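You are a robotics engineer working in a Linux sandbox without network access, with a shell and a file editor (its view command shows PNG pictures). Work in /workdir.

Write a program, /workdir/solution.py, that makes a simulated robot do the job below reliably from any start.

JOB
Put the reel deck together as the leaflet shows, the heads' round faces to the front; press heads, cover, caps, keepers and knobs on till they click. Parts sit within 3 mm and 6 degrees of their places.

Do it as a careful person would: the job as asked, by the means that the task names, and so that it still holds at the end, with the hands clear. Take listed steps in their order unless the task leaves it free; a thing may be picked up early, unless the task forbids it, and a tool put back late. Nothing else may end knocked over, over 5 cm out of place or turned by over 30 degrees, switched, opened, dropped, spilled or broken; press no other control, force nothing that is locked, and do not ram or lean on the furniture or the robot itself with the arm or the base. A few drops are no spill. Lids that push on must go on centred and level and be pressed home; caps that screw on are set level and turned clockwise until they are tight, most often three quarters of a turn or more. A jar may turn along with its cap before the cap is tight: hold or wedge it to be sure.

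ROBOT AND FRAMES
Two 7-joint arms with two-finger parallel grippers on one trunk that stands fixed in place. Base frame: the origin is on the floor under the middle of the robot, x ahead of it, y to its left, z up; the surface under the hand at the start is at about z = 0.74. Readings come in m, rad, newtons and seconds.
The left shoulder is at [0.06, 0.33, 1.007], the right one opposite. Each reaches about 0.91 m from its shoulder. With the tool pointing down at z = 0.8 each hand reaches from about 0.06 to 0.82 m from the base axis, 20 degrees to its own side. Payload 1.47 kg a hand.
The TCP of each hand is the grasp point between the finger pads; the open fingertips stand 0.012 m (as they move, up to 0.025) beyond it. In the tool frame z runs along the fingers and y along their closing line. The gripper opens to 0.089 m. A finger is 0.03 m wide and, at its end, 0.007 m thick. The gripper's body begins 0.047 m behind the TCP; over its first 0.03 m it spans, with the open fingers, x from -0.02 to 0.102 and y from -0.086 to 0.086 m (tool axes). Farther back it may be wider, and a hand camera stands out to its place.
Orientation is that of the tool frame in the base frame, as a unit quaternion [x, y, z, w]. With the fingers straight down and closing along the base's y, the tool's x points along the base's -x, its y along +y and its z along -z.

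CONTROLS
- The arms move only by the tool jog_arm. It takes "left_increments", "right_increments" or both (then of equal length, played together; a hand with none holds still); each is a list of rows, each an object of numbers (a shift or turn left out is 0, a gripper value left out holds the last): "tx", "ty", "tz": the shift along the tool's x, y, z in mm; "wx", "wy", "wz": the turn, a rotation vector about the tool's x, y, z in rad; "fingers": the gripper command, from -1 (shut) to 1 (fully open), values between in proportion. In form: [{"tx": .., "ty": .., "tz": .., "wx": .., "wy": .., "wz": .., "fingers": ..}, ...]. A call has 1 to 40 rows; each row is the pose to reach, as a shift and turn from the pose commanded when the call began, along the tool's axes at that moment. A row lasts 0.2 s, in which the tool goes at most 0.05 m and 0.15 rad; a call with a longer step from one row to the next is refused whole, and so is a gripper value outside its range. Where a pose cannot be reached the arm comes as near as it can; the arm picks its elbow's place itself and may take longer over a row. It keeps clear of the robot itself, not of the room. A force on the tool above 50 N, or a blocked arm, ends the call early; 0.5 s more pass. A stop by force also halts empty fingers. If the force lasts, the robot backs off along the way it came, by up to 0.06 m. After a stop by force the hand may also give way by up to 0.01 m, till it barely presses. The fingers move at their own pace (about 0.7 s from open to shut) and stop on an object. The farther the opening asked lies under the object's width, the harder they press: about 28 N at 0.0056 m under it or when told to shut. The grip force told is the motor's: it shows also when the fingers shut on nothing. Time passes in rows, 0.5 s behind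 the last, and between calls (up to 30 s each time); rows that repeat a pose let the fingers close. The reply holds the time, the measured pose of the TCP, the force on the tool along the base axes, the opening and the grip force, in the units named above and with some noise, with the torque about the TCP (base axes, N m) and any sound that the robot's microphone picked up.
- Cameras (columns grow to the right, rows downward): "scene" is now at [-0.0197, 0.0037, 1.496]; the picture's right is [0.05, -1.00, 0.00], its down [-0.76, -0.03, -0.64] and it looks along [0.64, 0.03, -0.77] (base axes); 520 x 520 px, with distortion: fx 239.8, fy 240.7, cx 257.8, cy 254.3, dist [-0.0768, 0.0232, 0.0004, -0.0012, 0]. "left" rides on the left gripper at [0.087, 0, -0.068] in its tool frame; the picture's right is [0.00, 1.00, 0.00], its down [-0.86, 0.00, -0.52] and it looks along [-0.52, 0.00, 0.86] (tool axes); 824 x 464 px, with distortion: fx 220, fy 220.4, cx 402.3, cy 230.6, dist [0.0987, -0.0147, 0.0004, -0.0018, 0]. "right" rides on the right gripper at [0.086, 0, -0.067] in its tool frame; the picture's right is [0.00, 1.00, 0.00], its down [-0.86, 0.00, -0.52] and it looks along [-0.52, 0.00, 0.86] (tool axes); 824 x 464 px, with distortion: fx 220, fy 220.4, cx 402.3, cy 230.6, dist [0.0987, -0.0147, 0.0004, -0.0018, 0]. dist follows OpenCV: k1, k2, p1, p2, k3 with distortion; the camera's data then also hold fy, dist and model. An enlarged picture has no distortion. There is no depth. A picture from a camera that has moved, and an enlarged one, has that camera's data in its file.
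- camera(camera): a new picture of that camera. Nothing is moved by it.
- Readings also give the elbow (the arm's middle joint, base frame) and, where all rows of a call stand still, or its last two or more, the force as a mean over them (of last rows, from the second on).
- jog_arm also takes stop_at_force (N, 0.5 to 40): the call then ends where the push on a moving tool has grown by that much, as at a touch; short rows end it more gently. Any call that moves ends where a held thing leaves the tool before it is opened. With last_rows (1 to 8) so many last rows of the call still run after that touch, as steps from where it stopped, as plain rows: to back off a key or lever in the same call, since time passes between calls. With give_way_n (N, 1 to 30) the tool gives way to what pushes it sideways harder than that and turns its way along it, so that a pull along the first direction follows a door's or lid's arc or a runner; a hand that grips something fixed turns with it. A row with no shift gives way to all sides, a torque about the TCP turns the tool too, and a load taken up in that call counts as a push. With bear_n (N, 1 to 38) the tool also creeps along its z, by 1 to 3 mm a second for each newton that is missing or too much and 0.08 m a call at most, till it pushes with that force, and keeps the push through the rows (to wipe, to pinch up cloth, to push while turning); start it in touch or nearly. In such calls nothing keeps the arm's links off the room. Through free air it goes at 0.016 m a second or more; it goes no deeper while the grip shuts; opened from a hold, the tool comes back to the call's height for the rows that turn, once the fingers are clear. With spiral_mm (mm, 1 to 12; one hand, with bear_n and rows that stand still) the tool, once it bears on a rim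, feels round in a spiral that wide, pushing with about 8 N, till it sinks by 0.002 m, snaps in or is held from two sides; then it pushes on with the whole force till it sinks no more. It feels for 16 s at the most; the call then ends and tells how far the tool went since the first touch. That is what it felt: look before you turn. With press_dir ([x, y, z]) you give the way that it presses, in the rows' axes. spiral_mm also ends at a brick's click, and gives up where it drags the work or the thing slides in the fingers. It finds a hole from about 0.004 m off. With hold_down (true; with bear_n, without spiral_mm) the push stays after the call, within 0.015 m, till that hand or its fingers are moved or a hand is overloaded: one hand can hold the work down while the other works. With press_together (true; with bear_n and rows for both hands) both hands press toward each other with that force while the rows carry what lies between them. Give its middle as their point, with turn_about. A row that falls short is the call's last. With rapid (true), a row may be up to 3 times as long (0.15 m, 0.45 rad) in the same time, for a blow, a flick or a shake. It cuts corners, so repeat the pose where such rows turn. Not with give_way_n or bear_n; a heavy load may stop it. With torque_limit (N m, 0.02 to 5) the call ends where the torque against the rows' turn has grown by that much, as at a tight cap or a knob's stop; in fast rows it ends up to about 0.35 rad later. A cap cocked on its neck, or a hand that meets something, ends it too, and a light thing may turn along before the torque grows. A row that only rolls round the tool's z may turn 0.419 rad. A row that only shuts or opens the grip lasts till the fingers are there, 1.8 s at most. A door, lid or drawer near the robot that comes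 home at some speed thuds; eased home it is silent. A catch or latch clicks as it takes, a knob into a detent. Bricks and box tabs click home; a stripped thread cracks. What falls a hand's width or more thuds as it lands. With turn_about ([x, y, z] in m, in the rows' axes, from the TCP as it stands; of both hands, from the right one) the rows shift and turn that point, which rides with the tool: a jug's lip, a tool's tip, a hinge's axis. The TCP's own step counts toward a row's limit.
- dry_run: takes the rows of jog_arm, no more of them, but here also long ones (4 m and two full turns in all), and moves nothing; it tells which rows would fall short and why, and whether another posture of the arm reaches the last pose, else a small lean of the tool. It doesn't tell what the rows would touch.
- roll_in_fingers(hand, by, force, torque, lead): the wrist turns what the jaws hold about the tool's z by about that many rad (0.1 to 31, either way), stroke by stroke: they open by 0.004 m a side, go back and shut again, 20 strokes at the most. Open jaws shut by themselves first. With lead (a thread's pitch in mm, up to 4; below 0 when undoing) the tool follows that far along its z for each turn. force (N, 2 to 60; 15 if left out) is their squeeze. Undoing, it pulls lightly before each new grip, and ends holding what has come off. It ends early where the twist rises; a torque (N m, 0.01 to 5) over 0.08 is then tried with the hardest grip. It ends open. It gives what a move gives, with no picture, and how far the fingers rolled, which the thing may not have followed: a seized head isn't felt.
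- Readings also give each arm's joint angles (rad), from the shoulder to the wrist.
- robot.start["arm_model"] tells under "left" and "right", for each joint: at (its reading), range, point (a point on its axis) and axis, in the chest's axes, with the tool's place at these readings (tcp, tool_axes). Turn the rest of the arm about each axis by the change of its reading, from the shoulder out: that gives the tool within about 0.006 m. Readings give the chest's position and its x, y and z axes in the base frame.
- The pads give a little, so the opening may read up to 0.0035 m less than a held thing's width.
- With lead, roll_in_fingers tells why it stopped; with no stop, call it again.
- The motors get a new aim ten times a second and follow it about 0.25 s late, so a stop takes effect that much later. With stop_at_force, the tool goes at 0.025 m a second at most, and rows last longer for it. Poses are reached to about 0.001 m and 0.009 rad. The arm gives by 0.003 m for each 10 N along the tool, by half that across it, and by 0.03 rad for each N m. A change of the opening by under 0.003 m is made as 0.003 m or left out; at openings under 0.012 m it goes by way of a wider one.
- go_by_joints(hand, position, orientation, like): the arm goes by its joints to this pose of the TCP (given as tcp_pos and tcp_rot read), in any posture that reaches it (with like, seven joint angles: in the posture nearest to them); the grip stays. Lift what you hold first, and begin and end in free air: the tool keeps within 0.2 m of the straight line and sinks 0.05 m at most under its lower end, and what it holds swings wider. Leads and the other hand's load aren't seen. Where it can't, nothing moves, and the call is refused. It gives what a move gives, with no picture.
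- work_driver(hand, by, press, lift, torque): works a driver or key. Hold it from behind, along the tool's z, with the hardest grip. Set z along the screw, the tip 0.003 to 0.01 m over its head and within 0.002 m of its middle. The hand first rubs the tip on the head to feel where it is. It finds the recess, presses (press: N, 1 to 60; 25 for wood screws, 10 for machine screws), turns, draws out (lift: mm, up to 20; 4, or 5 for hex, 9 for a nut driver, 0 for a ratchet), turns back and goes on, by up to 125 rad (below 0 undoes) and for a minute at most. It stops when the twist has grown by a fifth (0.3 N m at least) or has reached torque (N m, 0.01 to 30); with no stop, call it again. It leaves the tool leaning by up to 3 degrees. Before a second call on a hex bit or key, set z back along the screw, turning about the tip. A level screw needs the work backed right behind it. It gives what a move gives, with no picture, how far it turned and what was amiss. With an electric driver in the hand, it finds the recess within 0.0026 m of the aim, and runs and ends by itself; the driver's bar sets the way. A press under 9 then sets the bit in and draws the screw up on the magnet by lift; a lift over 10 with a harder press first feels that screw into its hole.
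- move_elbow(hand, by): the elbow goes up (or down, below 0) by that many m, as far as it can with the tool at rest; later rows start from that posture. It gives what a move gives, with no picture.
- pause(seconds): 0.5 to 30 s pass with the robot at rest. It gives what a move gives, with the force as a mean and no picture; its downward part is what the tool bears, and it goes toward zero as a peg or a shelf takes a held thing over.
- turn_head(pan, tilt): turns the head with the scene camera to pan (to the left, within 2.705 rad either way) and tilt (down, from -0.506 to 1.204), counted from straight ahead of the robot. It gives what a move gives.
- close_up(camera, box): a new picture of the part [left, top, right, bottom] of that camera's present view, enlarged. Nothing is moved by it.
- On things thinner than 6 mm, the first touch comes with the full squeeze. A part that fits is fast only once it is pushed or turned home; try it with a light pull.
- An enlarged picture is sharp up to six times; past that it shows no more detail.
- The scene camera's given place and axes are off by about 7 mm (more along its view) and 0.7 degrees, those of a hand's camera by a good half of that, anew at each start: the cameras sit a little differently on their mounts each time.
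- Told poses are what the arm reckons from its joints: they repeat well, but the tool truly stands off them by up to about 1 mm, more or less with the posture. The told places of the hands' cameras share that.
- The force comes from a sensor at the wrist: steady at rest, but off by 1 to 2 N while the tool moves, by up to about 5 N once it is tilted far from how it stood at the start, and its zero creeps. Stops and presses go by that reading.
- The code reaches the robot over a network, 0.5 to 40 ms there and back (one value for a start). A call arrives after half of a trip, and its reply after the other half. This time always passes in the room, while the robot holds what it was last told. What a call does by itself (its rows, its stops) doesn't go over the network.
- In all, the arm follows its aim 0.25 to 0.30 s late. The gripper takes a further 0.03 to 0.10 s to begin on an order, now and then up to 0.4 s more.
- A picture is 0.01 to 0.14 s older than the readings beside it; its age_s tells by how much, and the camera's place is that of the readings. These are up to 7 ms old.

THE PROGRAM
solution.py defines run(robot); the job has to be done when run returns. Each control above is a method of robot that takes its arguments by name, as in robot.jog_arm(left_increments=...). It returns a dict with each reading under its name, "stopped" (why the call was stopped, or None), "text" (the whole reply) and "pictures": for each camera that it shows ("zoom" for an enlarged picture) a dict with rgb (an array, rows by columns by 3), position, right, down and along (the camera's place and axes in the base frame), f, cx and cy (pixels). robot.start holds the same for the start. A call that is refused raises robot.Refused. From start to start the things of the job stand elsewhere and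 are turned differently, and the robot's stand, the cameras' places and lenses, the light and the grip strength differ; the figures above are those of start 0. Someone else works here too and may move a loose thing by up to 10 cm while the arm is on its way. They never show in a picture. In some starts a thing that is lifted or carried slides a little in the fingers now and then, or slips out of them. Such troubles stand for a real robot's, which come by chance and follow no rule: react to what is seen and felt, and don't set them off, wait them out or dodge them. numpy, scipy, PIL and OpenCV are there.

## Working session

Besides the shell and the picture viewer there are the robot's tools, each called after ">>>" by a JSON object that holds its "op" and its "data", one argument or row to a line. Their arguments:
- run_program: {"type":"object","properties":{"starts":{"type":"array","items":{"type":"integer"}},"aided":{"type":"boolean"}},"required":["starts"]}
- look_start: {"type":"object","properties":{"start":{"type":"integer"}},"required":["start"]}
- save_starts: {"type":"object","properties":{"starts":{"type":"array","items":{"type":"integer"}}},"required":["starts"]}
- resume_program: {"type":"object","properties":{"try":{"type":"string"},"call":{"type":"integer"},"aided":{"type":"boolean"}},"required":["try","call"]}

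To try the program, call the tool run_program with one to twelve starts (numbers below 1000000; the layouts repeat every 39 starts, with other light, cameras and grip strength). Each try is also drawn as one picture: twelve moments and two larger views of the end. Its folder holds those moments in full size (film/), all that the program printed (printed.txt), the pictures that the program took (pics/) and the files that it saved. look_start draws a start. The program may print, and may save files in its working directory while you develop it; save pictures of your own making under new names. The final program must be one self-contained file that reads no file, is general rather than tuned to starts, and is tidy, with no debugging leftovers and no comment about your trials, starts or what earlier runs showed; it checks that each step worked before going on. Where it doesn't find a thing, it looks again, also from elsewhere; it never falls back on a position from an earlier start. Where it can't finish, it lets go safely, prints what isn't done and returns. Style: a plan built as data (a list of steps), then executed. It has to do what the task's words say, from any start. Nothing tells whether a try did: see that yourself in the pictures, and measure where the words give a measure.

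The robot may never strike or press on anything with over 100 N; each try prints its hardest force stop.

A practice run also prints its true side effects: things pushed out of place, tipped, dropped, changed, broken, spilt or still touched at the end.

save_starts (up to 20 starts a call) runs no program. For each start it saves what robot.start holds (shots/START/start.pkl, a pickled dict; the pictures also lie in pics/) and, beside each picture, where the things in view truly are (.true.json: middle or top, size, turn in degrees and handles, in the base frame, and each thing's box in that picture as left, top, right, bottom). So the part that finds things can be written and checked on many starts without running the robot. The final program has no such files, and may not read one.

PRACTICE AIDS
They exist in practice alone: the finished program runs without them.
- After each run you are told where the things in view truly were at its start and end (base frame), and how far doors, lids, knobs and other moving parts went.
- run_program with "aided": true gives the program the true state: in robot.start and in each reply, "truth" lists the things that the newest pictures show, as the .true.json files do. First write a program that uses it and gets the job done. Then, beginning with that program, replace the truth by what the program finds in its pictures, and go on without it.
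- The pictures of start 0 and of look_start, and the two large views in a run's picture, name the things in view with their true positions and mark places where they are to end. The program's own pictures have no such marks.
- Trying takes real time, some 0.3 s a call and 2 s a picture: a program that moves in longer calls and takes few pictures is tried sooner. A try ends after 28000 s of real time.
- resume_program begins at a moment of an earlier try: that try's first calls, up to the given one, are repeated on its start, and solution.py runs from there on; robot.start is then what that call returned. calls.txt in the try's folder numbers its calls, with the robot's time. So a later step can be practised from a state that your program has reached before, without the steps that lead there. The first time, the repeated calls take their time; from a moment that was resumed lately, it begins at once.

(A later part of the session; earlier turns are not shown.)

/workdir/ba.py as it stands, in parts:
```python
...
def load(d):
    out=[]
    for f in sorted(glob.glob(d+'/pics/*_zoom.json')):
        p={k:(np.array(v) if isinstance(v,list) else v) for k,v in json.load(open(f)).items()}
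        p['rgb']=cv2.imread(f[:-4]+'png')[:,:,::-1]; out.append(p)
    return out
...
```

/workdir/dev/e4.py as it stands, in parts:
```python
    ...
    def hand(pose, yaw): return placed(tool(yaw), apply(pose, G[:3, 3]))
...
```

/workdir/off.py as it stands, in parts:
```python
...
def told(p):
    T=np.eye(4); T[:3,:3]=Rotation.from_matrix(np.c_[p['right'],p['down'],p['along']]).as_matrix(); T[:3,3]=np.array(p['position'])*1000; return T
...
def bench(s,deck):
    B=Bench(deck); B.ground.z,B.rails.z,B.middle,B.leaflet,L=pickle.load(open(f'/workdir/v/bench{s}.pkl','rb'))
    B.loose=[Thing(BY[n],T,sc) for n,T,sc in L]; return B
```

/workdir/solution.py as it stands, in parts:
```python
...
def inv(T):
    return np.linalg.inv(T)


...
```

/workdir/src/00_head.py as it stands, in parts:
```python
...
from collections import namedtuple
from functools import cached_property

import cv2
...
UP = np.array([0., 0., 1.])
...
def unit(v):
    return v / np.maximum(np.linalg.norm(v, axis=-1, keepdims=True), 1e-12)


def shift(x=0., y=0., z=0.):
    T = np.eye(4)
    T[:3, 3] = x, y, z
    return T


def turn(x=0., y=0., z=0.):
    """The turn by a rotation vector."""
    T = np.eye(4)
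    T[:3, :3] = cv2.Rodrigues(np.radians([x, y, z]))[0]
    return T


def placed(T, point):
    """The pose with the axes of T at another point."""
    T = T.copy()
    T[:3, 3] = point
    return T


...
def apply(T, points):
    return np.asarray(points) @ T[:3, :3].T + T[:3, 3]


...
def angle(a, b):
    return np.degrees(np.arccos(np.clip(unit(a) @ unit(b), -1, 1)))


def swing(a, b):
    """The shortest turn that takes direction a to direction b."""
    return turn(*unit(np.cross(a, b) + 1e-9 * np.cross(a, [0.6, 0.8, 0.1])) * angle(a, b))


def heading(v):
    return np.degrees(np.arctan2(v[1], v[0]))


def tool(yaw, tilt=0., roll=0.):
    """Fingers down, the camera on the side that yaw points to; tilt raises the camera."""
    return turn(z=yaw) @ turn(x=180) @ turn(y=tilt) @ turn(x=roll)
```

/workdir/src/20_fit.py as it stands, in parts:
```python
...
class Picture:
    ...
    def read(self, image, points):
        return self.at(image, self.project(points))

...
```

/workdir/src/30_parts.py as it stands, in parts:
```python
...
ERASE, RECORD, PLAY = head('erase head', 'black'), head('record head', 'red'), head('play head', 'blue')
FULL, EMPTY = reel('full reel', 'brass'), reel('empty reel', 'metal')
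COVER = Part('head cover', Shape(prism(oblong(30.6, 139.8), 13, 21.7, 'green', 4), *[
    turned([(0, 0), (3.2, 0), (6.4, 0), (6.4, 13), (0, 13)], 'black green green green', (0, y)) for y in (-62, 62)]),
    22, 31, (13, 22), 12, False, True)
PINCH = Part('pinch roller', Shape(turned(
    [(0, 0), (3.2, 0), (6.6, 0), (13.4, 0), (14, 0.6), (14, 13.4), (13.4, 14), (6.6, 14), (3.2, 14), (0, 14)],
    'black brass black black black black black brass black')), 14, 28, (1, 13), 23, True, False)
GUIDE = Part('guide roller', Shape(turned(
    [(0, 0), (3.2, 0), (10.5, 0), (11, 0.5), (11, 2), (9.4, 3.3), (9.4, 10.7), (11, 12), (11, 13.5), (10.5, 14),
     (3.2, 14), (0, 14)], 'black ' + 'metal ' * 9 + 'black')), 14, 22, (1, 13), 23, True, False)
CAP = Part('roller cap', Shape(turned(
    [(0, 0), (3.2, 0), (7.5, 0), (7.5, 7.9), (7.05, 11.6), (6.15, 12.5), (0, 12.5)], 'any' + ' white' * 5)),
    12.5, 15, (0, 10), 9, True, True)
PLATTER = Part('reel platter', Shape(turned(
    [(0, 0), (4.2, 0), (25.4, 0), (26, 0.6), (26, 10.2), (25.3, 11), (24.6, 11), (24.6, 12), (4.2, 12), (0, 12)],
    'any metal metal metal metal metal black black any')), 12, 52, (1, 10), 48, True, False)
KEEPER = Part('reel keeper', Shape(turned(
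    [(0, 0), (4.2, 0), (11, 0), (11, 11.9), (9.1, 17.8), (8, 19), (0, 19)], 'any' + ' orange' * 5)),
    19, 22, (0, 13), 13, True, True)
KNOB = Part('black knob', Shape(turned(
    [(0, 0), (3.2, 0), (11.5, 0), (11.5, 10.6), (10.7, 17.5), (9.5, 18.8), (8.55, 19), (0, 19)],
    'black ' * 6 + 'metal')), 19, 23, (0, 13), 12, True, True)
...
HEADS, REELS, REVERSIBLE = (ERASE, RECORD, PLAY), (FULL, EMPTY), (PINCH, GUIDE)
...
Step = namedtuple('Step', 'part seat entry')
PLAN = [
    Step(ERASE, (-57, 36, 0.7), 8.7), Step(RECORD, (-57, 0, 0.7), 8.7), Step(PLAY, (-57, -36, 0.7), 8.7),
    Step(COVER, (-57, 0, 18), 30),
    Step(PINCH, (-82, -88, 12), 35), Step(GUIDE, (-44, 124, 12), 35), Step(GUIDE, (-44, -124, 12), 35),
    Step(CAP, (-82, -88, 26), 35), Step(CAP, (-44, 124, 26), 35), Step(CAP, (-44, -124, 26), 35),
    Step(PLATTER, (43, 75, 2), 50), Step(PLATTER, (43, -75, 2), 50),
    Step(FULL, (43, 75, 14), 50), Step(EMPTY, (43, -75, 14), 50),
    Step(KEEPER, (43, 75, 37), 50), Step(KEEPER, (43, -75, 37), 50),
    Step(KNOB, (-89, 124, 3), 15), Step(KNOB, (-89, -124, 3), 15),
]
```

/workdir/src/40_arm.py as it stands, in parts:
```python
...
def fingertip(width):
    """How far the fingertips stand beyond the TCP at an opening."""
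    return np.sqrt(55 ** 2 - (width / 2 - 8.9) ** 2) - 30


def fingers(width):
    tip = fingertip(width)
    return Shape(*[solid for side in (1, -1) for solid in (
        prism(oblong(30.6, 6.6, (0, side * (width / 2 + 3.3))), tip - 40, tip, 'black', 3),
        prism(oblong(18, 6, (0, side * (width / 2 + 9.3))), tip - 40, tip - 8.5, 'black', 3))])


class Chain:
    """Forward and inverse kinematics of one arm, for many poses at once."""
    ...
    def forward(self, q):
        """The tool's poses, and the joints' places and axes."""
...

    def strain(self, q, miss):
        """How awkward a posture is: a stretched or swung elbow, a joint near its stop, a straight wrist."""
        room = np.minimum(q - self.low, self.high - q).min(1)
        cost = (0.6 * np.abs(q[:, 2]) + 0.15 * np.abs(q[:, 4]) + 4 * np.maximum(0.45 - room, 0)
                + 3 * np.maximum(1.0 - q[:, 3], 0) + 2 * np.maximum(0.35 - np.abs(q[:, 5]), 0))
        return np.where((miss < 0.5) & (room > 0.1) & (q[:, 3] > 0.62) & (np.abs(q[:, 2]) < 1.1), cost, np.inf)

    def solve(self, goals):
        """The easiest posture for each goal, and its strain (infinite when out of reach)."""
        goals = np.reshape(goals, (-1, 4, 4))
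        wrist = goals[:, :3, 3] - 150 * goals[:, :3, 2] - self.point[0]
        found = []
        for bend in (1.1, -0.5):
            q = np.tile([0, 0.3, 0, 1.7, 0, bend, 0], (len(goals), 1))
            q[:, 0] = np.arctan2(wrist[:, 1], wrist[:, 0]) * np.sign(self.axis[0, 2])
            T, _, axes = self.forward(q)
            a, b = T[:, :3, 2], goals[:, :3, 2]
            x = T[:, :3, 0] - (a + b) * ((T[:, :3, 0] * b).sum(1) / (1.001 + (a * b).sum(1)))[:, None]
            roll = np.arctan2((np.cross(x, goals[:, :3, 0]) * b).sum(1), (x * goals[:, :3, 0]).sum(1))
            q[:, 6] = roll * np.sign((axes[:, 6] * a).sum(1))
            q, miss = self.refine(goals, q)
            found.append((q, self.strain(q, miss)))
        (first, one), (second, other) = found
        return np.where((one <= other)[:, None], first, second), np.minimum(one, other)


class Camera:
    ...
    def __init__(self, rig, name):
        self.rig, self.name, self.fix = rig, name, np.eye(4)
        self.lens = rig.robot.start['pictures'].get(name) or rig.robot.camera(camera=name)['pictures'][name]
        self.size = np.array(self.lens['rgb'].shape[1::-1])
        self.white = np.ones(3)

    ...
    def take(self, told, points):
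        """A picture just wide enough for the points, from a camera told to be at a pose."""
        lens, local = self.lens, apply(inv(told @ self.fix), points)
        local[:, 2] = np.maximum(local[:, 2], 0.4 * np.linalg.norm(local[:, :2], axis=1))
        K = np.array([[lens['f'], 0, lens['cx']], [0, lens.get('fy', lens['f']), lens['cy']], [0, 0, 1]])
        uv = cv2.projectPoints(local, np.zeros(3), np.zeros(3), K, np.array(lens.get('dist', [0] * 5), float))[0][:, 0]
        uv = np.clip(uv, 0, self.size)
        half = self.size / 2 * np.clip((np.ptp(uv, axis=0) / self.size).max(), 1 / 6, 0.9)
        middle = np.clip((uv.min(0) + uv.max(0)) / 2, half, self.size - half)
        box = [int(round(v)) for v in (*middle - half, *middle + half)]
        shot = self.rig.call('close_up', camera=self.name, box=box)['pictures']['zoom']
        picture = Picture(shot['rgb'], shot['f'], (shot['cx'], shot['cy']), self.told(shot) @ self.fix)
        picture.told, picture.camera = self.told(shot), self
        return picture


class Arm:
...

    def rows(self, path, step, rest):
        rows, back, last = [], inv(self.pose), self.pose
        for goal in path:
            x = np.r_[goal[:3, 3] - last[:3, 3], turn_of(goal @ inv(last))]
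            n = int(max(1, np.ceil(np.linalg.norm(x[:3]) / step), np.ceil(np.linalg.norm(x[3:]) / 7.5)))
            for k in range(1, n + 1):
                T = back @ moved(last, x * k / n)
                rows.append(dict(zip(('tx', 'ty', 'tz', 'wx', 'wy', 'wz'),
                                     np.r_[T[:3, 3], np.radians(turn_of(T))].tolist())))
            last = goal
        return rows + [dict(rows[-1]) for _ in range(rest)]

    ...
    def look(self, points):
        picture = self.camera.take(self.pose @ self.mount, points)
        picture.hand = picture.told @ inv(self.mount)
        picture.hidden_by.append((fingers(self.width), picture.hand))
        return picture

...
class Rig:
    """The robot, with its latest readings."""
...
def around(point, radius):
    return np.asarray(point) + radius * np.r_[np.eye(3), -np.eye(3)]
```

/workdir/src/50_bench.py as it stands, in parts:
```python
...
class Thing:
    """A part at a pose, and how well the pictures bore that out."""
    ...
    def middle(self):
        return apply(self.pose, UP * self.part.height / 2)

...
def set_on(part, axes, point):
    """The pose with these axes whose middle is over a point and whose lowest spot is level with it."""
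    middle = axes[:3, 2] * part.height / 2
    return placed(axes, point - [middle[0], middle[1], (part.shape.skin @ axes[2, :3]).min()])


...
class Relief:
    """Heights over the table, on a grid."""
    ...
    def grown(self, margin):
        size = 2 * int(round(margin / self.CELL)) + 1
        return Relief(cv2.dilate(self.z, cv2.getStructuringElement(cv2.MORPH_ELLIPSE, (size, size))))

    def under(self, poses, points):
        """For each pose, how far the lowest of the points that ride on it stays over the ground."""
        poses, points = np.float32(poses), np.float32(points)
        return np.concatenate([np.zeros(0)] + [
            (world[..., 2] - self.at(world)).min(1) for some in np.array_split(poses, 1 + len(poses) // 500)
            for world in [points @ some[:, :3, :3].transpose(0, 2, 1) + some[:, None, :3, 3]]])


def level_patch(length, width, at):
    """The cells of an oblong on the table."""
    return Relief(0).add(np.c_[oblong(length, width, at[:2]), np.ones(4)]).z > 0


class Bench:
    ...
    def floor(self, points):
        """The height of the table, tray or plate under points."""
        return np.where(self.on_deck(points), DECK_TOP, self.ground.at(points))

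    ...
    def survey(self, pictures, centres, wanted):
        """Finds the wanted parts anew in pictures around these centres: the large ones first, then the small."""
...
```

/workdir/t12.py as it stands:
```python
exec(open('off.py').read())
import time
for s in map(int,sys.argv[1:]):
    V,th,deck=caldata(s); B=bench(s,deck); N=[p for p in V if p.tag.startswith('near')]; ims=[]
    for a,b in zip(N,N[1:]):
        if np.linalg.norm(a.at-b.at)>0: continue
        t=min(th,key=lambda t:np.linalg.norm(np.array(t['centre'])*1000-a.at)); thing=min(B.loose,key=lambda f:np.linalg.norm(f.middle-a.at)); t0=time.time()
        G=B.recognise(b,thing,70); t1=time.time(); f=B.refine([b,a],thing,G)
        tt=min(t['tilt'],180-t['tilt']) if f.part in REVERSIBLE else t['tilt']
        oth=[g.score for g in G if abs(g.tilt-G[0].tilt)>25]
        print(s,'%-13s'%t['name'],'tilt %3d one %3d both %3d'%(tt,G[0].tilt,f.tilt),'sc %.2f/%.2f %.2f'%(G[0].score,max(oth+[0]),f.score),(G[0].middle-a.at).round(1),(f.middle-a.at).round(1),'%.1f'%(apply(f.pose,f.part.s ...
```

```bash
cd /workdir; export OMP_NUM_THREADS=1 OPENBLAS_NUM_THREADS=1
cat > t13.py <<'E'
exec(open('off.py').read())
st=pickle.load(open('shots/1/start.pkl','rb'))
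chest=shift(*1000*np.array(st['chest position'])); chest[:3,:3]=np.array(st['chest axes']).T
for side in('left','right'):
    c=Chain(st['arm_model'][side],chest); print(c.low,c.high)
    q=np.array(st[side+'_joint angles'])[None]; T,P,A=c.forward(q); print(apply(inv(T[0]),P[0]).round(), A[0].round(2))
c=Chain(st['arm_model']['left'],chest)
for x,y in((480,0),(600,0),(700,-75),(850,280)):
    print(x,y)
    for tilt in(-40,-20,0,20,40,60):
        G=[placed(tool(yaw,tilt),[x,y,790]) for yaw in range(-180,180,30)]
        print('  ',tilt,c.solve(G)[1].round(1))
E
python t13.py
```

```text
[-3.05 -2.02 -3.05 -0.05 -3.05 -1.66 -3.05] [3.05 2.06 3.05 3.16 3.05 3.11 3.05]
[[ 336.   90.   79.]
 [ 336.   90.   79.]
 [ 359.  289. -135.]
 [ 319.  267. -160.]
 [  54.   54. -247.]
 [  54.   54. -247.]
 [   0.   -0. -150.]] [[ 0.    0.   -1.  ]
 [ 0.99  0.12  0.  ]
 [ 0.08 -0.68 -0.73]
 [ 0.64  0.6  -0.49]
 [-0.7   0.71 -0.06]
 [ 0.71  0.7   0.  ]
 [-0.   -0.    1.  ]]
[-3.05 -2.02 -3.05 -0.05 -3.05 -1.66 -3.05] [3.05 2.06 3.05 3.16 3.05 3.11 3.05]
[[ 393. -236.   46.]
 [ 393. -236.   46.]
 [ 412. -245. -246.]
 [ 367. -218. -250.]
 [  65.  -39. -247.]
 [  65.  -39. -247.]
 [  -0.   -0. -150.]] [[ 0.    0.    1.  ]
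 [-0.43  0.9   0.  ]
 [-0.06 -0.03  1.  ]
 [-0.51  0.86 -0.01]
 [ 0.84  0.5  -0.23]
 [-0.51  0.86  0.  ]
 [-0.    0.   -1.  ]]
480 0
   -40 [0.3 0.2 0.1 0.1 0.2 0.5 0.1 0.1 0.2 0.2 0.6 1.5]
   -20 [0.1 0.1 0.1 0.1 0.  0.  0.  0.1 0.1 0.1 0.4 1.1]
   0 [0.  0.  0.  0.  0.  0.  0.  0.  0.  0.  0.6 1.4]
   20 [0.2 0.1 0.1 0.1 0.4 0.5 0.1 0.1 0.1 0.1 1.  inf]
   40 [0.3 0.1 0.2 0.2 0.2 0.1 0.3 0.2 0.1 0.1 1.2 inf]
   60 [inf 0.1 0.2 0.3 0.1 0.  0.2 0.2 0.2 0.7 inf inf]
600 0
   -40 [0.7 0.2 0.2 inf inf inf inf inf 0.2 0.2 1.1 1.1]
   -20 [0.1 0.1 0.1 0.1 0.7 inf 0.6 0.1 0.1 0.1 0.1 1.4]
   0 [0.  0.  0.  0.  0.  0.  0.  0.  0.  0.  0.2 inf]
   20 [0.9 0.1 0.1 0.1 0.1 0.1 0.1 0.1 0.1 0.1 1.1 inf]
   40 [inf inf 0.2 0.2 1.1 0.1 0.7 0.2 0.2 inf inf inf]
   60 [inf inf 0.2 0.3 0.2 0.  0.2 0.3 0.2 inf inf inf]
700 -75
   -40 [0.2 0.4 inf inf inf inf inf inf inf 0.2 0.4 1.5]
   -20 [0.1 inf inf inf inf inf inf inf inf 0.9 0.1 inf]
   0 [inf inf inf inf inf inf inf inf inf inf inf inf]
   20 [inf inf inf 0.9 0.1 0.  0.1 inf inf inf inf inf]
   40 [inf inf inf 0.2 0.4 0.7 0.2 0.4 inf inf inf inf]
   60 [inf inf inf 0.3 0.3 0.  0.6 0.4 inf inf inf inf]
850 280
   -40 [1.3 0.2 inf inf inf inf inf inf inf inf 1.3 0.2]
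   -20 [inf inf inf inf inf inf inf inf inf inf inf 1.1]
   0 [inf inf inf inf inf inf inf inf inf inf inf inf]
   20 [inf inf inf inf inf 1.2 0.6 inf inf inf inf inf]
   40 [inf inf inf inf 1.4 0.2 0.6 0.2 inf inf inf inf]
   60 [inf inf inf inf 0.9 1.1 0.  0.4 inf inf inf inf]
```

```bash
cd /workdir; sed -n 1,75p runs/009_start0/log.txt | cut -c1-260
```

```text
   #1 0.80 jog l  [425.4, 184.0, 1081.9] F [0.0, 0.0, -0.1] w 88.70 0.10 
   #2 3.70 go_ l  [299.9, 550.2, 1050.3] F [0.2, 0.2, -0.3] w 88.70 0.10 
   #3 5.70 go_ r  [585.7, 11.6, 960.6] F [-0.2, 0.2, -0.4] w 88.70 0.10 
   #5 7.70 go_ r  [575.1, -10.3, 959.6] F [-0.2, 0.1, 0.2] w 88.70 0.00 
   #7 10.30 go_ r  [512.7, -7.5, 946.2] F [-0.4, -0.1, 0.1] w 88.70 0.00 
   #9 12.80 go_ r  [509.2, 95.0, 924.9] F [0.2, -0.1, 0.2] w 88.70 0.10 
   #11 14.20 go_ r  [580.1, 40.5, 959.0] F [0.1, 0.1, 0.1] w 88.70 0.10 
cal [-0.88, 2.97, -9.13, 0.26, -0.24, -0.47, -0.18, 0.81, 0.04, -0.08, -0.04, 0.77] 0.38
===== play head
   #13 16.00 jog r  [579.7, 40.2, 939.6] F [0.0, -0.3, -0.1] w 27.50 0.10 
   #14 19.30 go_ r  [531.4, -277.1, 940.6] F [-0.2, 0.1, 0.0] w 27.50 0.10 
   #15 20.70 jog r  [531.6, -275.6, 831.6] F [-0.3, 0.0, 0.0] w 27.50 0.10 
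seen [531.35, -277.67, 750.98, 0.01, -0.0, 0.93] 0.66
   #17 22.10 jog r  [531.1, -277.5, 796.9] F [-0.1, -0.1, 0.3] w 27.50 0.20 
off [-0.24, 0.18, -0.07]
   #18 23.00 jog r  [531.0, -277.5, 796.9] F [-0.2, -0.1, 0.3] w 20.00 27.20 
   #19 24.40 jog r  [530.8, -278.3, 940.5] F [-0.1, 0.2, -0.4] w 20.00 28.20 
   #20 26.50 go_ r  [533.2, -21.5, 939.6] F [-0.2, -0.2, -0.4] w 20.00 28.10 
   #21 28.60 jog r  [533.5, -18.2, 856.2] F [-0.1, -0.1, -0.2] w 20.00 28.20 
in hand free [0.87, 0.54, 0.45, 1.05, -0.79, 1.02] 0.54
in hand [1.16, 1.15, -0.0] [0.01, -0.52, 0.08] 0.50
deck [-1.2, -0.02, -0.02] [0.04, 0.01, 0.14] 0.58
   #23 29.60 jog r  [531.2, -19.3, 851.6] F [-0.1, -0.1, -0.2] w 20.00 28.00 
off [0.1, -0.29, -0.05]
   #24 30.90 jog r {'stop_at_force': 6} [532.0, -18.9, 848.5] F [0.3, -0.2, 0.5] w 20.00 28.30 stopped in row 4 (right hand): the force on the tool changed by as much as was asked; the commanded pose now lies on the row's line, as far along as the tool got
foot [1.19, 0.15, 6.86]
   #25 48.10 jog r {'bear_n': 10, 'spiral_mm': 2} [532.1, -18.6, 845.9] F [0.2, -6.3, 9.4] w 20.00 28.20 the right tool went since the first touch: [0.0002, 0.0001, -0.0026]
foot [1.34, 0.14, 4.27]
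   #26 49.40 jog r {'stop_at_force': 6} [532.1, -18.7, 845.8] F [0.1, -0.2, 0.7] w 20.00 27.60 stopped in row 3 (right hand): the force on the tool changed by as much as was asked; the commanded pose now lies on the row's line, as far along as the tool got
foot [1.39, 0.27, 4.16]
   #27 50.90 jog r {'bear_n': 10} [532.3, -18.6, 845.8] F [-4.5, -3.2, 10.1] w 20.00 27.60 
foot [1.59, 0.27, 4.16]
   #28 52.50 jog r {'bear_n': 15} [533.5, -18.9, 842.2] F [-3.9, -3.5, 11.7] w 20.00 27.60 heard: snap
foot [2.88, 0.06, 0.56]
   #29 54.00 jog r {'bear_n': 20} [533.8, -19.0, 841.8] F [-7.5, -6.3, 19.4] w 20.00 27.90 
foot [3.36, -0.04, 0.17]
   #30 55.60 jog r {'bear_n': 28} [534.4, -18.7, 840.4] F [-9.9, -8.1, 26.9] w 20.00 27.70 
foot [4.15, 0.26, -1.22]
   #32 57.40 jog r  [534.2, -17.1, 840.9] F [1.1, 3.3, -0.9] w 24.80 0.00 
   #33 58.30 jog r  [533.4, -19.0, 858.8] F [-0.2, 0.2, 0.0] w 25.20 0.10 
ends [-0.0, 0.02, -0.03] 0.42
===== head cover
   #35 60.30 jog r  [532.8, -18.4, 939.0] F [-0.3, 0.2, 0.0] w 39.20 0.10 
   #36 63.50 go_ r  [447.7, -351.0, 939.0] F [-0.3, 0.3, 0.1] w 39.20 0.10 
   #37 64.90 jog r  [447.6, -351.2, 821.5] F [0.0, -0.1, 0.1] w 39.20 0.20 
seen [448.77, -351.51, 749.01, -0.0, 0.0, 1.67] 0.44
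   #39 66.30 jog r  [448.8, -351.7, 785.1] F [-0.2, 0.4, 0.1] w 39.20 0.10 
off [0.03, -0.19, -0.52]
   #40 67.20 jog r  [448.8, -351.7, 785.2] F [-0.1, 0.2, 0.7] w 32.00 28.40 
   #41 68.70 jog r  [448.3, -351.5, 940.1] F [-0.3, 0.1, -0.6] w 32.00 28.20 
   #42 71.20 go_ r  [534.1, 14.4, 940.2] F [-0.1, 0.1, -0.2] w 32.00 28.10 
   #43 73.10 jog r  [532.7, 16.9, 867.8] F [0.3, -0.2, -0.2] w 32.00 27.90 
in hand free [0.11, 0.96, 2.19, 0.22, -0.3, -0.1] 0.63
in hand [0.47, 0.54, -0.0] [-0.11, -0.0, 0.2] 0.31
deck [0.11, 0.23, -0.07] [0.02, -0.01, 0.08] 0.47
   #45 74.20 jog r  [533.2, 14.7, 863.5] F [0.5, -0.1, 0.7] w 32.00 27.50 
off [0.35, -0.51, 0.4]
   #46 75.90 jog r {'stop_at_force': 6} [533.1, 15.2, 853.8] F [0.3, -0.4, 0.7] w 32.00 27.90 stopped in row 6 (right hand): the force on the tool changed by as much as was asked; the commanded pose now lies on the row's line, as far along as the tool got
foot [0.3, 0.07, 4.7]
   #47 77.50 jog r {'bear_n': 10} [533.3, 15.2, 853.7] F [-1.4, -2.5, 9.0] w 32.00 27.60 
foot [0.6, 0.07, 4.6]
   #48 79.00 jog r {'bear_n': 15} [533.4, 15.2, 853.6] F [-3.7, -4.3, 14.2] w 32.00 27.80 
foot [0.71, 0.06, 4.5]
   #49 80.50 jog r {'bear_n': 20} [533.5, 15.2, 853.6] F [-6.6, -6.6, 20.4] w 32.00 28.10 
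foot [0.81, 0.06, 4.5]
   #50 82.10 jog r {'bear_n': 28} [533.5, 14.8, 852.5] F [-11.0, -9.5, 27.9] w 32.00 28.00 heard: snap
foot [0.8, -0.34, 3.4]
   #52 83.90 jog r  [533.4, 14.8, 852.4] F [0.2, 0.6, 0.0] w 36.70 0.00 
   #53 84.90 jog r  [532.6, 15.0, 870.3] F [0.5, 0.4, 0.2] w 36.70 0.10 
ends [0.04, -0.02, 1.38] 0.80
   #55 86.00 jog r  [533.2, 14.7, 959.8] F [-0.2, 0.0, -0.3] w 36.70 0.00 
   #56 88.50 go_ r  [299.7, -550.1, 1050.2] F [0.3, 0.2, 0.1] w 36.70 0.00 
   #57 91.00 go_ l  [585.8, 18.5, 960.6] F [0.1, -0.1, -0.2] w 88.70 0.20 
   #59 93.00 go_ l  [575.6, 41.2, 959.0] F [0.3, -0.1, -0.1] w 88.70 0.00 
   #61 95.60 go_ l  [511.5, 38.0, 946.8] F [0.2, -0.2, -0.6] w 88.70 0.00 
```

```bash
cd /workdir; export OMP_NUM_THREADS=1 OPENBLAS_NUM_THREADS=1; cat > src/60_plan.py <<'E'


# ---------------------------------------------------------------- planning how to hold and move a part

GAP = 3.

# hold: the tool in the part's frame; start, end: the part's poses; lift: how far over its end it is let go.
Move = namedtuple('Move', 'arm hold start end lift mounts cost')


def box_points(low, high):
    x, y, z = (np.linspace(a, b, 2 + int((b - a) / 14)) for a, b in zip(low, high))
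    points = np.stack(np.meshgrid(x, y, z), -1).reshape(-1, 3)
    return points[((points == low) | (points == high)).any(1)]


@cache
def hand_points(width):
    """Points on the fingers, as they close in on something that wide, and on the rest of the hand."""
    tip, side = fingertip(width), width / 2 + GAP
    knuckle = 50 + 0.81 * side

    def plate(half, end, ys):
        rim = [(x, end) for x in np.linspace(-half, half, 9)] + [(x, end - d) for x in (half, -half) for d in range(4, 40, 4)]
        return [(x, y, z) for x, z in rim for y in ys]

    finger = plate(15.3, tip, (side - GAP + 1, side + 2.5, side + 6.6)) + plate(9, tip - 8.5, (side + 9.5, side + 12.3))
    finger += [(x, side + 12 + t * (knuckle - side - 12), tip - 22 - t * (tip + 16))
               for x in (-9, 0, 9) for t in np.linspace(0, 1, 12)]
    body = [box_points((-25, -knuckle, -70), (33, knuckle, -46)), box_points((33, -13, -97), (105, 13, -63)),
            box_points((-57, -20, -118), (-30, 20, -79))]
    body += [[(45 * np.cos(a), 45 * np.sin(a), z) for a in np.arange(10) * np.pi / 5] for z in range(-240, -80, 30)]
    return np.r_[finger, np.multiply(finger, (1, -1, 1))], np.concatenate(body)


@cache
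def holds(part):
    """The ways to hold a part: the tool's poses in its frame, their tilts, and how weak each hold is."""
    tip, (low, high), found = fingertip(part.width), part.zone, []
    faces = {0: (0,)} if part.round else {90: (-12, 0, 12)} if part is COVER else {0: (-3, 9), 180: (-3, 9), 90: (0,), 270: (0,)}
    for yaw, across in faces.items():
        contact = np.array([(u, 0, z) if yaw % 180 == 0 else (0, u, z) for u in across for z in np.arange(low, high + 0.1, 0.5)])
        for tilt in range(-30, 31, 10) if part.shape.radius > 40 else range(-180, 180, 10):
            axes = placed(tool(yaw, tilt), UP * (low + high) / 2)
            x, _, z = apply(inv(axes), contact).T
            for side in (0,) if part is COVER else (0, 4, -4, 8, -8, 11, -11, 14, -14):
                for depth in np.arange(-6, min(12.5, z.max() + 4), 1.5):
                    covered = contact[(np.abs(x - side) < 14.3) & (z < depth - 1)]
                    pose = axes @ shift(side, 0, depth - tip)
                    length = np.linalg.norm(np.ptp(covered[:, 2])) if len(covered) else 0
                    corners = apply(pose, [(15.3, 0, tip), (-15.3, 0, tip)])
                    if length >= 3.5 and (part not in REELS or corners[:, 2].min() > 13):
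                        found.append((pose, tilt, 7 / length + 0.03 * abs(side) + 0.15 * (yaw % 180 > 0)))
    return tuple(map(np.array, zip(*found)))


def likenesses(part):
    """The turns after which a part looks and fits the same."""
    spins = [turn(z=a) for a in range(0, 360, 15 if part.round else 180 if part is COVER else 360)]
    flips = [shift(z=part.height) @ turn(x=180) @ spin for spin in spins if part in REVERSIBLE]
    return np.array(spins + flips)


class Planner:
    """Chooses arm, hold and way for a loose part, by way of stops on the table where it has to be turned over."""
    STOP = 3.

    def __init__(self, bench, arms, thing):
        self.bench, self.arms, self.thing, self.part = bench, arms, thing, thing.part
        self.holds, self.tilts, self.weakness = holds(self.part)
        self.relief = bench.relief(but=thing)
        self.tight, self.soft, self.wide = (self.relief.grown(margin) for margin in (1.5, 5, 11))

    def strains(self, hands):
        """For each arm, how hard it is to bring the hand to each pose."""
        if not len(hands):
            return np.zeros((len(self.arms), 0))
        keys = np.rint(np.c_[hands[:, :3, 3] / 30, hands[:, :3, 0] * 9, hands[:, :3, 2] * 9])
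        _, first, which = np.unique(keys, axis=0, return_index=True, return_inverse=True)
        return np.array([arm.ease(hands[first], self.wide)[which.ravel()] for arm in self.arms])

    def costs(self, poses, slack=0.):
        """The cost of each hold at each pose of the part, by arm, and the lift (up to slack) that clears the hand."""
        finger, body = hand_points(self.part.width)
        upward = np.einsum('pk,hkj->phj', poses[:, 2, :3], self.holds[:, :3, :3])
        i, h = np.nonzero((upward[..., 2] < -0.45) & (np.abs(upward[..., 1]) < (0.05 if slack else 0.55)))
        hands, need = poses[i] @ self.holds[h], np.zeros(len(i))
        for relief, points, margin in ((self.tight, finger[:27:8], 1), (self.wide, body, 5), (self.tight, finger, 1)):
            need = np.maximum(need, margin - relief.under(hands, points))
            i, h, hands, need = (values[need <= slack] for values in (i, h, hands, need))
        hands[:, 2, 3] += need
        cramped = (np.clip(2 - self.soft.under(hands, finger), 0, 4) * 0.35
                   + np.clip(20 - self.wide.under(hands, body), 0, 15) * 0.05)
        askew = 0.4 * (1 + hands[:, 2, 2]) + 4 * np.abs(hands[:, 2, 1])
        cost, lift = np.full((len(self.arms), len(poses), len(self.holds)), np.inf), np.zeros(upward.shape[:2])
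        cost[:, i, h], lift[i, h] = cramped + askew + 0.3 * need + self.strains(hands), need
        return cost, lift

    def free_spots(self):
        """Roomy spots on flat ground: one before the deck, and one on the part's side of it."""
        bench = self.bench
        flat = (self.relief.z == bench.ground.z) & (bench.ground.grown(3).z == bench.ground.z)
        flat &= level_patch(330, 960, bench.middle - [35, 0, 0])
        room = cv2.distanceTransform(np.uint8(flat), cv2.DIST_L2, 5)[flat] * Relief.CELL
        points = bench.ground.points(flat, 0)
        points[:, 2] = bench.ground.z[flat]
        side = bench.middle[1] + 300 * np.sign(self.thing.middle[1] - bench.middle[1])
        return [points[np.argmax(np.minimum(room, 70) - 0.1 * np.abs(points[:, 1] - y) - 0.02 * points[:, 0])]
                for y in (bench.middle[1], side)]

    def stops(self):
        """Poses in which the part may rest at a stop, which of them are alike, and the ways to leave it in each."""
        part, resting, leaving = self.part, [], []
        leans = (0, 90, -90) if part.round or part in HEADS and self.thing.tilt > 45 else (0,)
        for spot in self.free_spots():
            for lean, a in product(leans, range(0, 360, 30)):
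                for short in (0, 10, -10, 20, -20) if part.round and part.width < 30 else (0,):
                    leaving.append((set_on(part, turn(z=a) @ turn(y=lean + short), spot), len(resting), 0.04 * abs(short)))
                resting.append(set_on(part, turn(z=a) @ turn(y=lean), spot))
        resting = np.array(resting)
        keys = np.rint(np.c_[resting[:, :3, 3], resting[:, :3, 2] * 20, resting[:, :3, 0] * 20 * (not part.round)])
        return resting, np.unique(keys, axis=0, return_inverse=True)[1].ravel(), tuple(map(np.array, zip(*leaving)))

    def best(self, step, bias):
        """The best next move, or None. bias(shape) is added to the costs, which run by arm and hold."""
        part, start = self.part, self.thing.pose
        if part.round:
            start = start @ turn(z=heading(start[2, :3]))
        starts, seats = start @ likenesses(part), self.bench.deck @ shift(*step.seat) @ likenesses(part)
        pick, _ = self.costs(starts)
        first = pick.min(1) + self.weakness + bias(pick.min(1).shape)
        ends = seats
        put, lift = self.costs(seats, 0. if part.clicks else min(step.entry - step.seat[2] - part.height / 2, 14.))
        onward = mount = put + 0.015 * np.abs(self.tilts) + 0.25 * np.maximum(np.abs(self.tilts + -5) - 30, 0)
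        if (first + mount.min(1)).min() > 2 * self.STOP:
            resting, alike, (leaving, target, shortfall) = self.stops()
            again = self.costs(resting)[0] + self.weakness
            leave, raised = self.costs(leaving, 4. if part.round else 0.2)
            ends, lift = np.r_[seats, leaving], np.r_[lift, raised]
            for _ in range(2):
                rest = (again + onward.min(1)[:, None]).min((0, 2))
                rest = np.array([rest[alike == kind].min() for kind in alike])
                onward = np.concatenate([mount, leave + (self.STOP + shortfall + rest[target])[:, None]], 1)
        total = first + onward.min(1)
        a, h = np.unravel_index(total.argmin(), total.shape)
        end = onward[a, :, h].argmin()
        if np.isfinite(total[a, h]):
            return Move(self.arms[a], self.holds[h], starts[pick[a, :, h].argmin()], ends[end], lift[end, h],
                        end < len(seats), total[a, h])
E
python - <<'E'
f='src/00_head.py'; s=open(f).read()
s=s.replace("from functools import cached_property\n","from functools import cache, cached_property\nfrom itertools import product\n")
open(f,'w').write(s)
f='src/30_parts.py'; s=open(f).read()
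s=s[:s.index("PLAN = [")]+'''PLAN = [
    Step(ERASE, (-57, 36, 0.7), 8.7), Step(RECORD, (-57, 0, 0.7), 8.7), Step(PLAY, (-57, -36, 0.7), 8.7),
    Step(COVER, (-57, 0, 19.4), 30),
    Step(PINCH, (-82, -88, 12.3), 35), Step(GUIDE, (-44, 124, 12.3), 35), Step(GUIDE, (-44, -124, 12.3), 35),
    Step(CAP, (-82, -88, 26.8), 35), Step(CAP, (-44, 124, 26.8), 35), Step(CAP, (-44, -124, 26.8), 35),
    Step(PLATTER, (43, 75, 1.8), 50), Step(PLATTER, (43, -75, 1.8), 50),
    Step(FULL, (43, 75, 14), 50), Step(EMPTY, (43, -75, 14), 50),
    Step(KEEPER, (43, 75, 38), 50), Step(KEEPER, (43, -75, 38), 50),
    Step(KNOB, (-89, 124, 3.2), 15), Step(KNOB, (-89, -124, 3.2), 15),
]
'''
open(f,'w').write(s)
f='src/40_arm.py'; s=open(f).read()
a=s.index("    def strain(self, q, miss):"); b=s.index("    def solve(self, goals):")
s=s[:a]+'''    def strain(self, q, miss):
        """How awkward a posture is: a stretched or swung elbow, a joint near its stop, a straight wrist."""
        room, swung, bent = np.minimum(q - self.low, self.high - q).min(1), np.abs(q[:, 2]), q[:, 3]
        cost = 0.6 * swung + 0.15 * np.abs(q[:, 4]) + 2 * np.maximum(0.35 - np.abs(q[:, 5]), 0)
        cost += 4 * np.maximum(0.45 - room, 0) + 3 * np.maximum(1 - bent, 0)
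        cost += 15 * (np.maximum(0.15 - room, 0) + np.maximum(0.65 - bent, 0) + np.maximum(swung - 1.1, 0))
        return np.where((miss < 0.5) & (bent > 0.45), cost, np.inf)

'''+s[b:]
s=s.replace('''    def rows(self, path, step, rest):''','''    def ease(self, goals, relief):
        """The strain of each goal; infinite where the arm gets there only just, or with its wrist too low."""
        q, strain = self.chain.solve(goals)
        wrist = self.chain.forward(q)[1][:, 5, None] + around((0, 0, 0), 60)
        return np.where((strain < 2.5) & (wrist[..., 2] > relief.at(wrist)).all(1), strain, np.inf)

    def rows(self, path, step, rest):''')
s=s.replace("self.white = np.ones(3)","self.white = (200, 200, 200)")
s=s.replace("self.told(shot) @ self.fix)","self.told(shot) @ self.fix, self.white)")
s=s.replace("        picture.hidden_by.append((fingers(self.width), picture.hand))","        picture.hidden_by = picture.own = [(fingers(self.width), picture.hand)]")
open(f,'w').write(s)
E
cat >> off.py <<'E'
class FakeRobot:
    def __init__(self,s): self.start=pickle.load(open(f'/workdir/shots/{s}/start.pkl','rb'))
E
cat > t13.py <<'E'
exec(open('off.py').read())
import time
def desc(T): return '(%d,%d,%d y%d t%d)'%(*T[:3,3],heading(T[:,0]),np.degrees(np.arcsin(T[2,0])))
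C=pickle.load(open('cal10.pkl','rb'))
for s in map(int,sys.argv[1:]):
    B=bench(s,C[s]['left'][1]); rig=Rig(FakeRobot(s)); line=[]; t00=time.time()
    for f in B.loose:
        if f.tilt<6 or f.tilt>174: f.pose=placed(swing(f.pose[:3,2],UP*np.sign(f.pose[2,2]))@f.pose,f.pose[:3,3])
    for st in PLAN:
        seat=apply(B.deck,st.seat); f=min((f for f in B.loose if f.part is st.part),key=lambda f:np.linalg.norm(f.middle-seat))
        for k in range(4):
            t0=time.time(); m=Planner(B,rig.arms,f).best(st,np.zeros)
            if m is None: print(s,st.part.name,'NONE',f.tilt,f.middle); break
            txt='%s %s tilt %d: %s %s -> %s lift %.1f cost %.1f %.1fs'%(s,st.part.name,f.tilt,m.arm.side,desc(m.start@m.hold),desc(m.end@m.hold),m.lift,m.cost,time.time()-t0)
            if not m.mounts or k or m.cost>4.5 or len(sys.argv)==2: print(txt,'' if m.mounts else 'STOP lean %d'%angle(m.end[:3,2],UP))
            else: line.append('%.1f'%m.cost)
            if m.mounts: break
            ax=m.end[:3,2]; r=UP if ax[2]>.7 else unit(ax*[1,1,0]); mid=Thing(f.part,m.end).middle
            f.pose=set_on(f.part,swing(ax,r)@m.end,np.r_[mid[:2],B.floor(mid)])
        B.loose.remove(f); B.done.append(st)
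    print(s,'costs',' '.join(line),'%.0fs'%(time.time()-t00))
E
python t13.py 13
```

```text
13 erase head tilt 90: right (577,-484,780 y46 t59) -> (603,-43,835 y89 t-29) lift 0.0 cost 8.5 9.7s 
13 record head tilt 92: right (604,-288,783 y-91 t2) -> (482,-97,775 y-60 t0) lift 0.0 cost 8.2 9.6s STOP lean 90
13 record head tilt 90: left (471,-78,770 y-60 t60) -> (580,-100,835 y179 t-29) lift 0.0 cost 4.7 0.2s 
13 play head tilt 0: right (582,-386,785 y-89 t0) -> (602,-136,832 y-90 t0) lift 0.0 cost 0.6 0.6s 
13 head cover tilt 0: right (490,-471,785 y-45 t0) -> (602,-100,850 y-90 t0) lift 0.0 cost 0.9 0.1s 
13 pinch roller tilt 0: right (495,201,776 y-26 t0) -> (569,-190,834 y14 t0) lift 0.0 cost 1.0 1.3s 
13 guide roller tilt 0: left (611,97,776 y41 t0) -> (616,22,835 y-60 t0) lift 0.0 cost 0.8 1.7s 
13 guide roller tilt 0: right (605,143,778 y38 t10) -> (614,-225,836 y14 t9) lift 0.0 cost 1.2 1.8s 
13 roller cap tilt 0: right (571,91,775 y-85 t0) -> (576,-188,848 y-120 t0) lift 0.0 cost 1.1 0.5s 
13 roller cap tilt 0: left (498,87,775 y42 t0) -> (616,22,849 y-60 t0) lift 0.0 cost 1.1 0.8s 
13 roller cap tilt 0: right (504,341,781 y57 t29) -> (614,-224,854 y149 t30) lift 0.0 cost 2.3 0.9s 
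13 reel platter tilt 0: right (691,-318,775 y-142 t10) -> (709,-22,823 y29 t9) lift 0.0 cost 1.7 1.0s 
13 reel platter tilt 0: left (853,217,768 y0 t29) -> (701,-176,825 y-45 t29) lift 0.0 cost 2.7 1.0s 
13 full reel tilt 0: left (704,264,789 y-12 t10) -> (703,-26,849 y-30 t9) lift 0.0 cost 1.4 0.5s 
13 empty reel tilt 0: right (713,-443,787 y-69 t0) -> (702,-176,847 y-60 t0) lift 0.0 cost 0.9 0.4s 
13 reel keeper tilt 0: left (543,283,778 y134 t9) -> (699,-24,862 y-30 t9) lift 0.0 cost 1.2 0.9s 
13 reel keeper tilt 180: right (441,-385,770 y-2 t-19) -> (636,-400,778 y0 t59) lift 0.0 cost 10.5 6.1s STOP lean 100
13 reel keeper tilt 90: right (662,-400,780 y0 t-10) -> (637,-400,776 y0 t59) lift 0.0 cost 5.7 5.9s STOP lean 19
13 reel keeper tilt 0: right (654,-400,775 y-75 t0) -> (702,-176,859 y-60 t0) lift 0.0 cost 0.7 0.9s 
13 black knob tilt 0: left (586,323,775 y66 t0) -> (571,23,825 y-60 t0) lift 0.0 cost 0.7 1.0s 
13 black knob tilt 26: left (643,369,773 y-88 t6) -> (570,-226,830 y104 t-19) lift 0.0 cost 1.7 0.7s 
13 costs  46s
```

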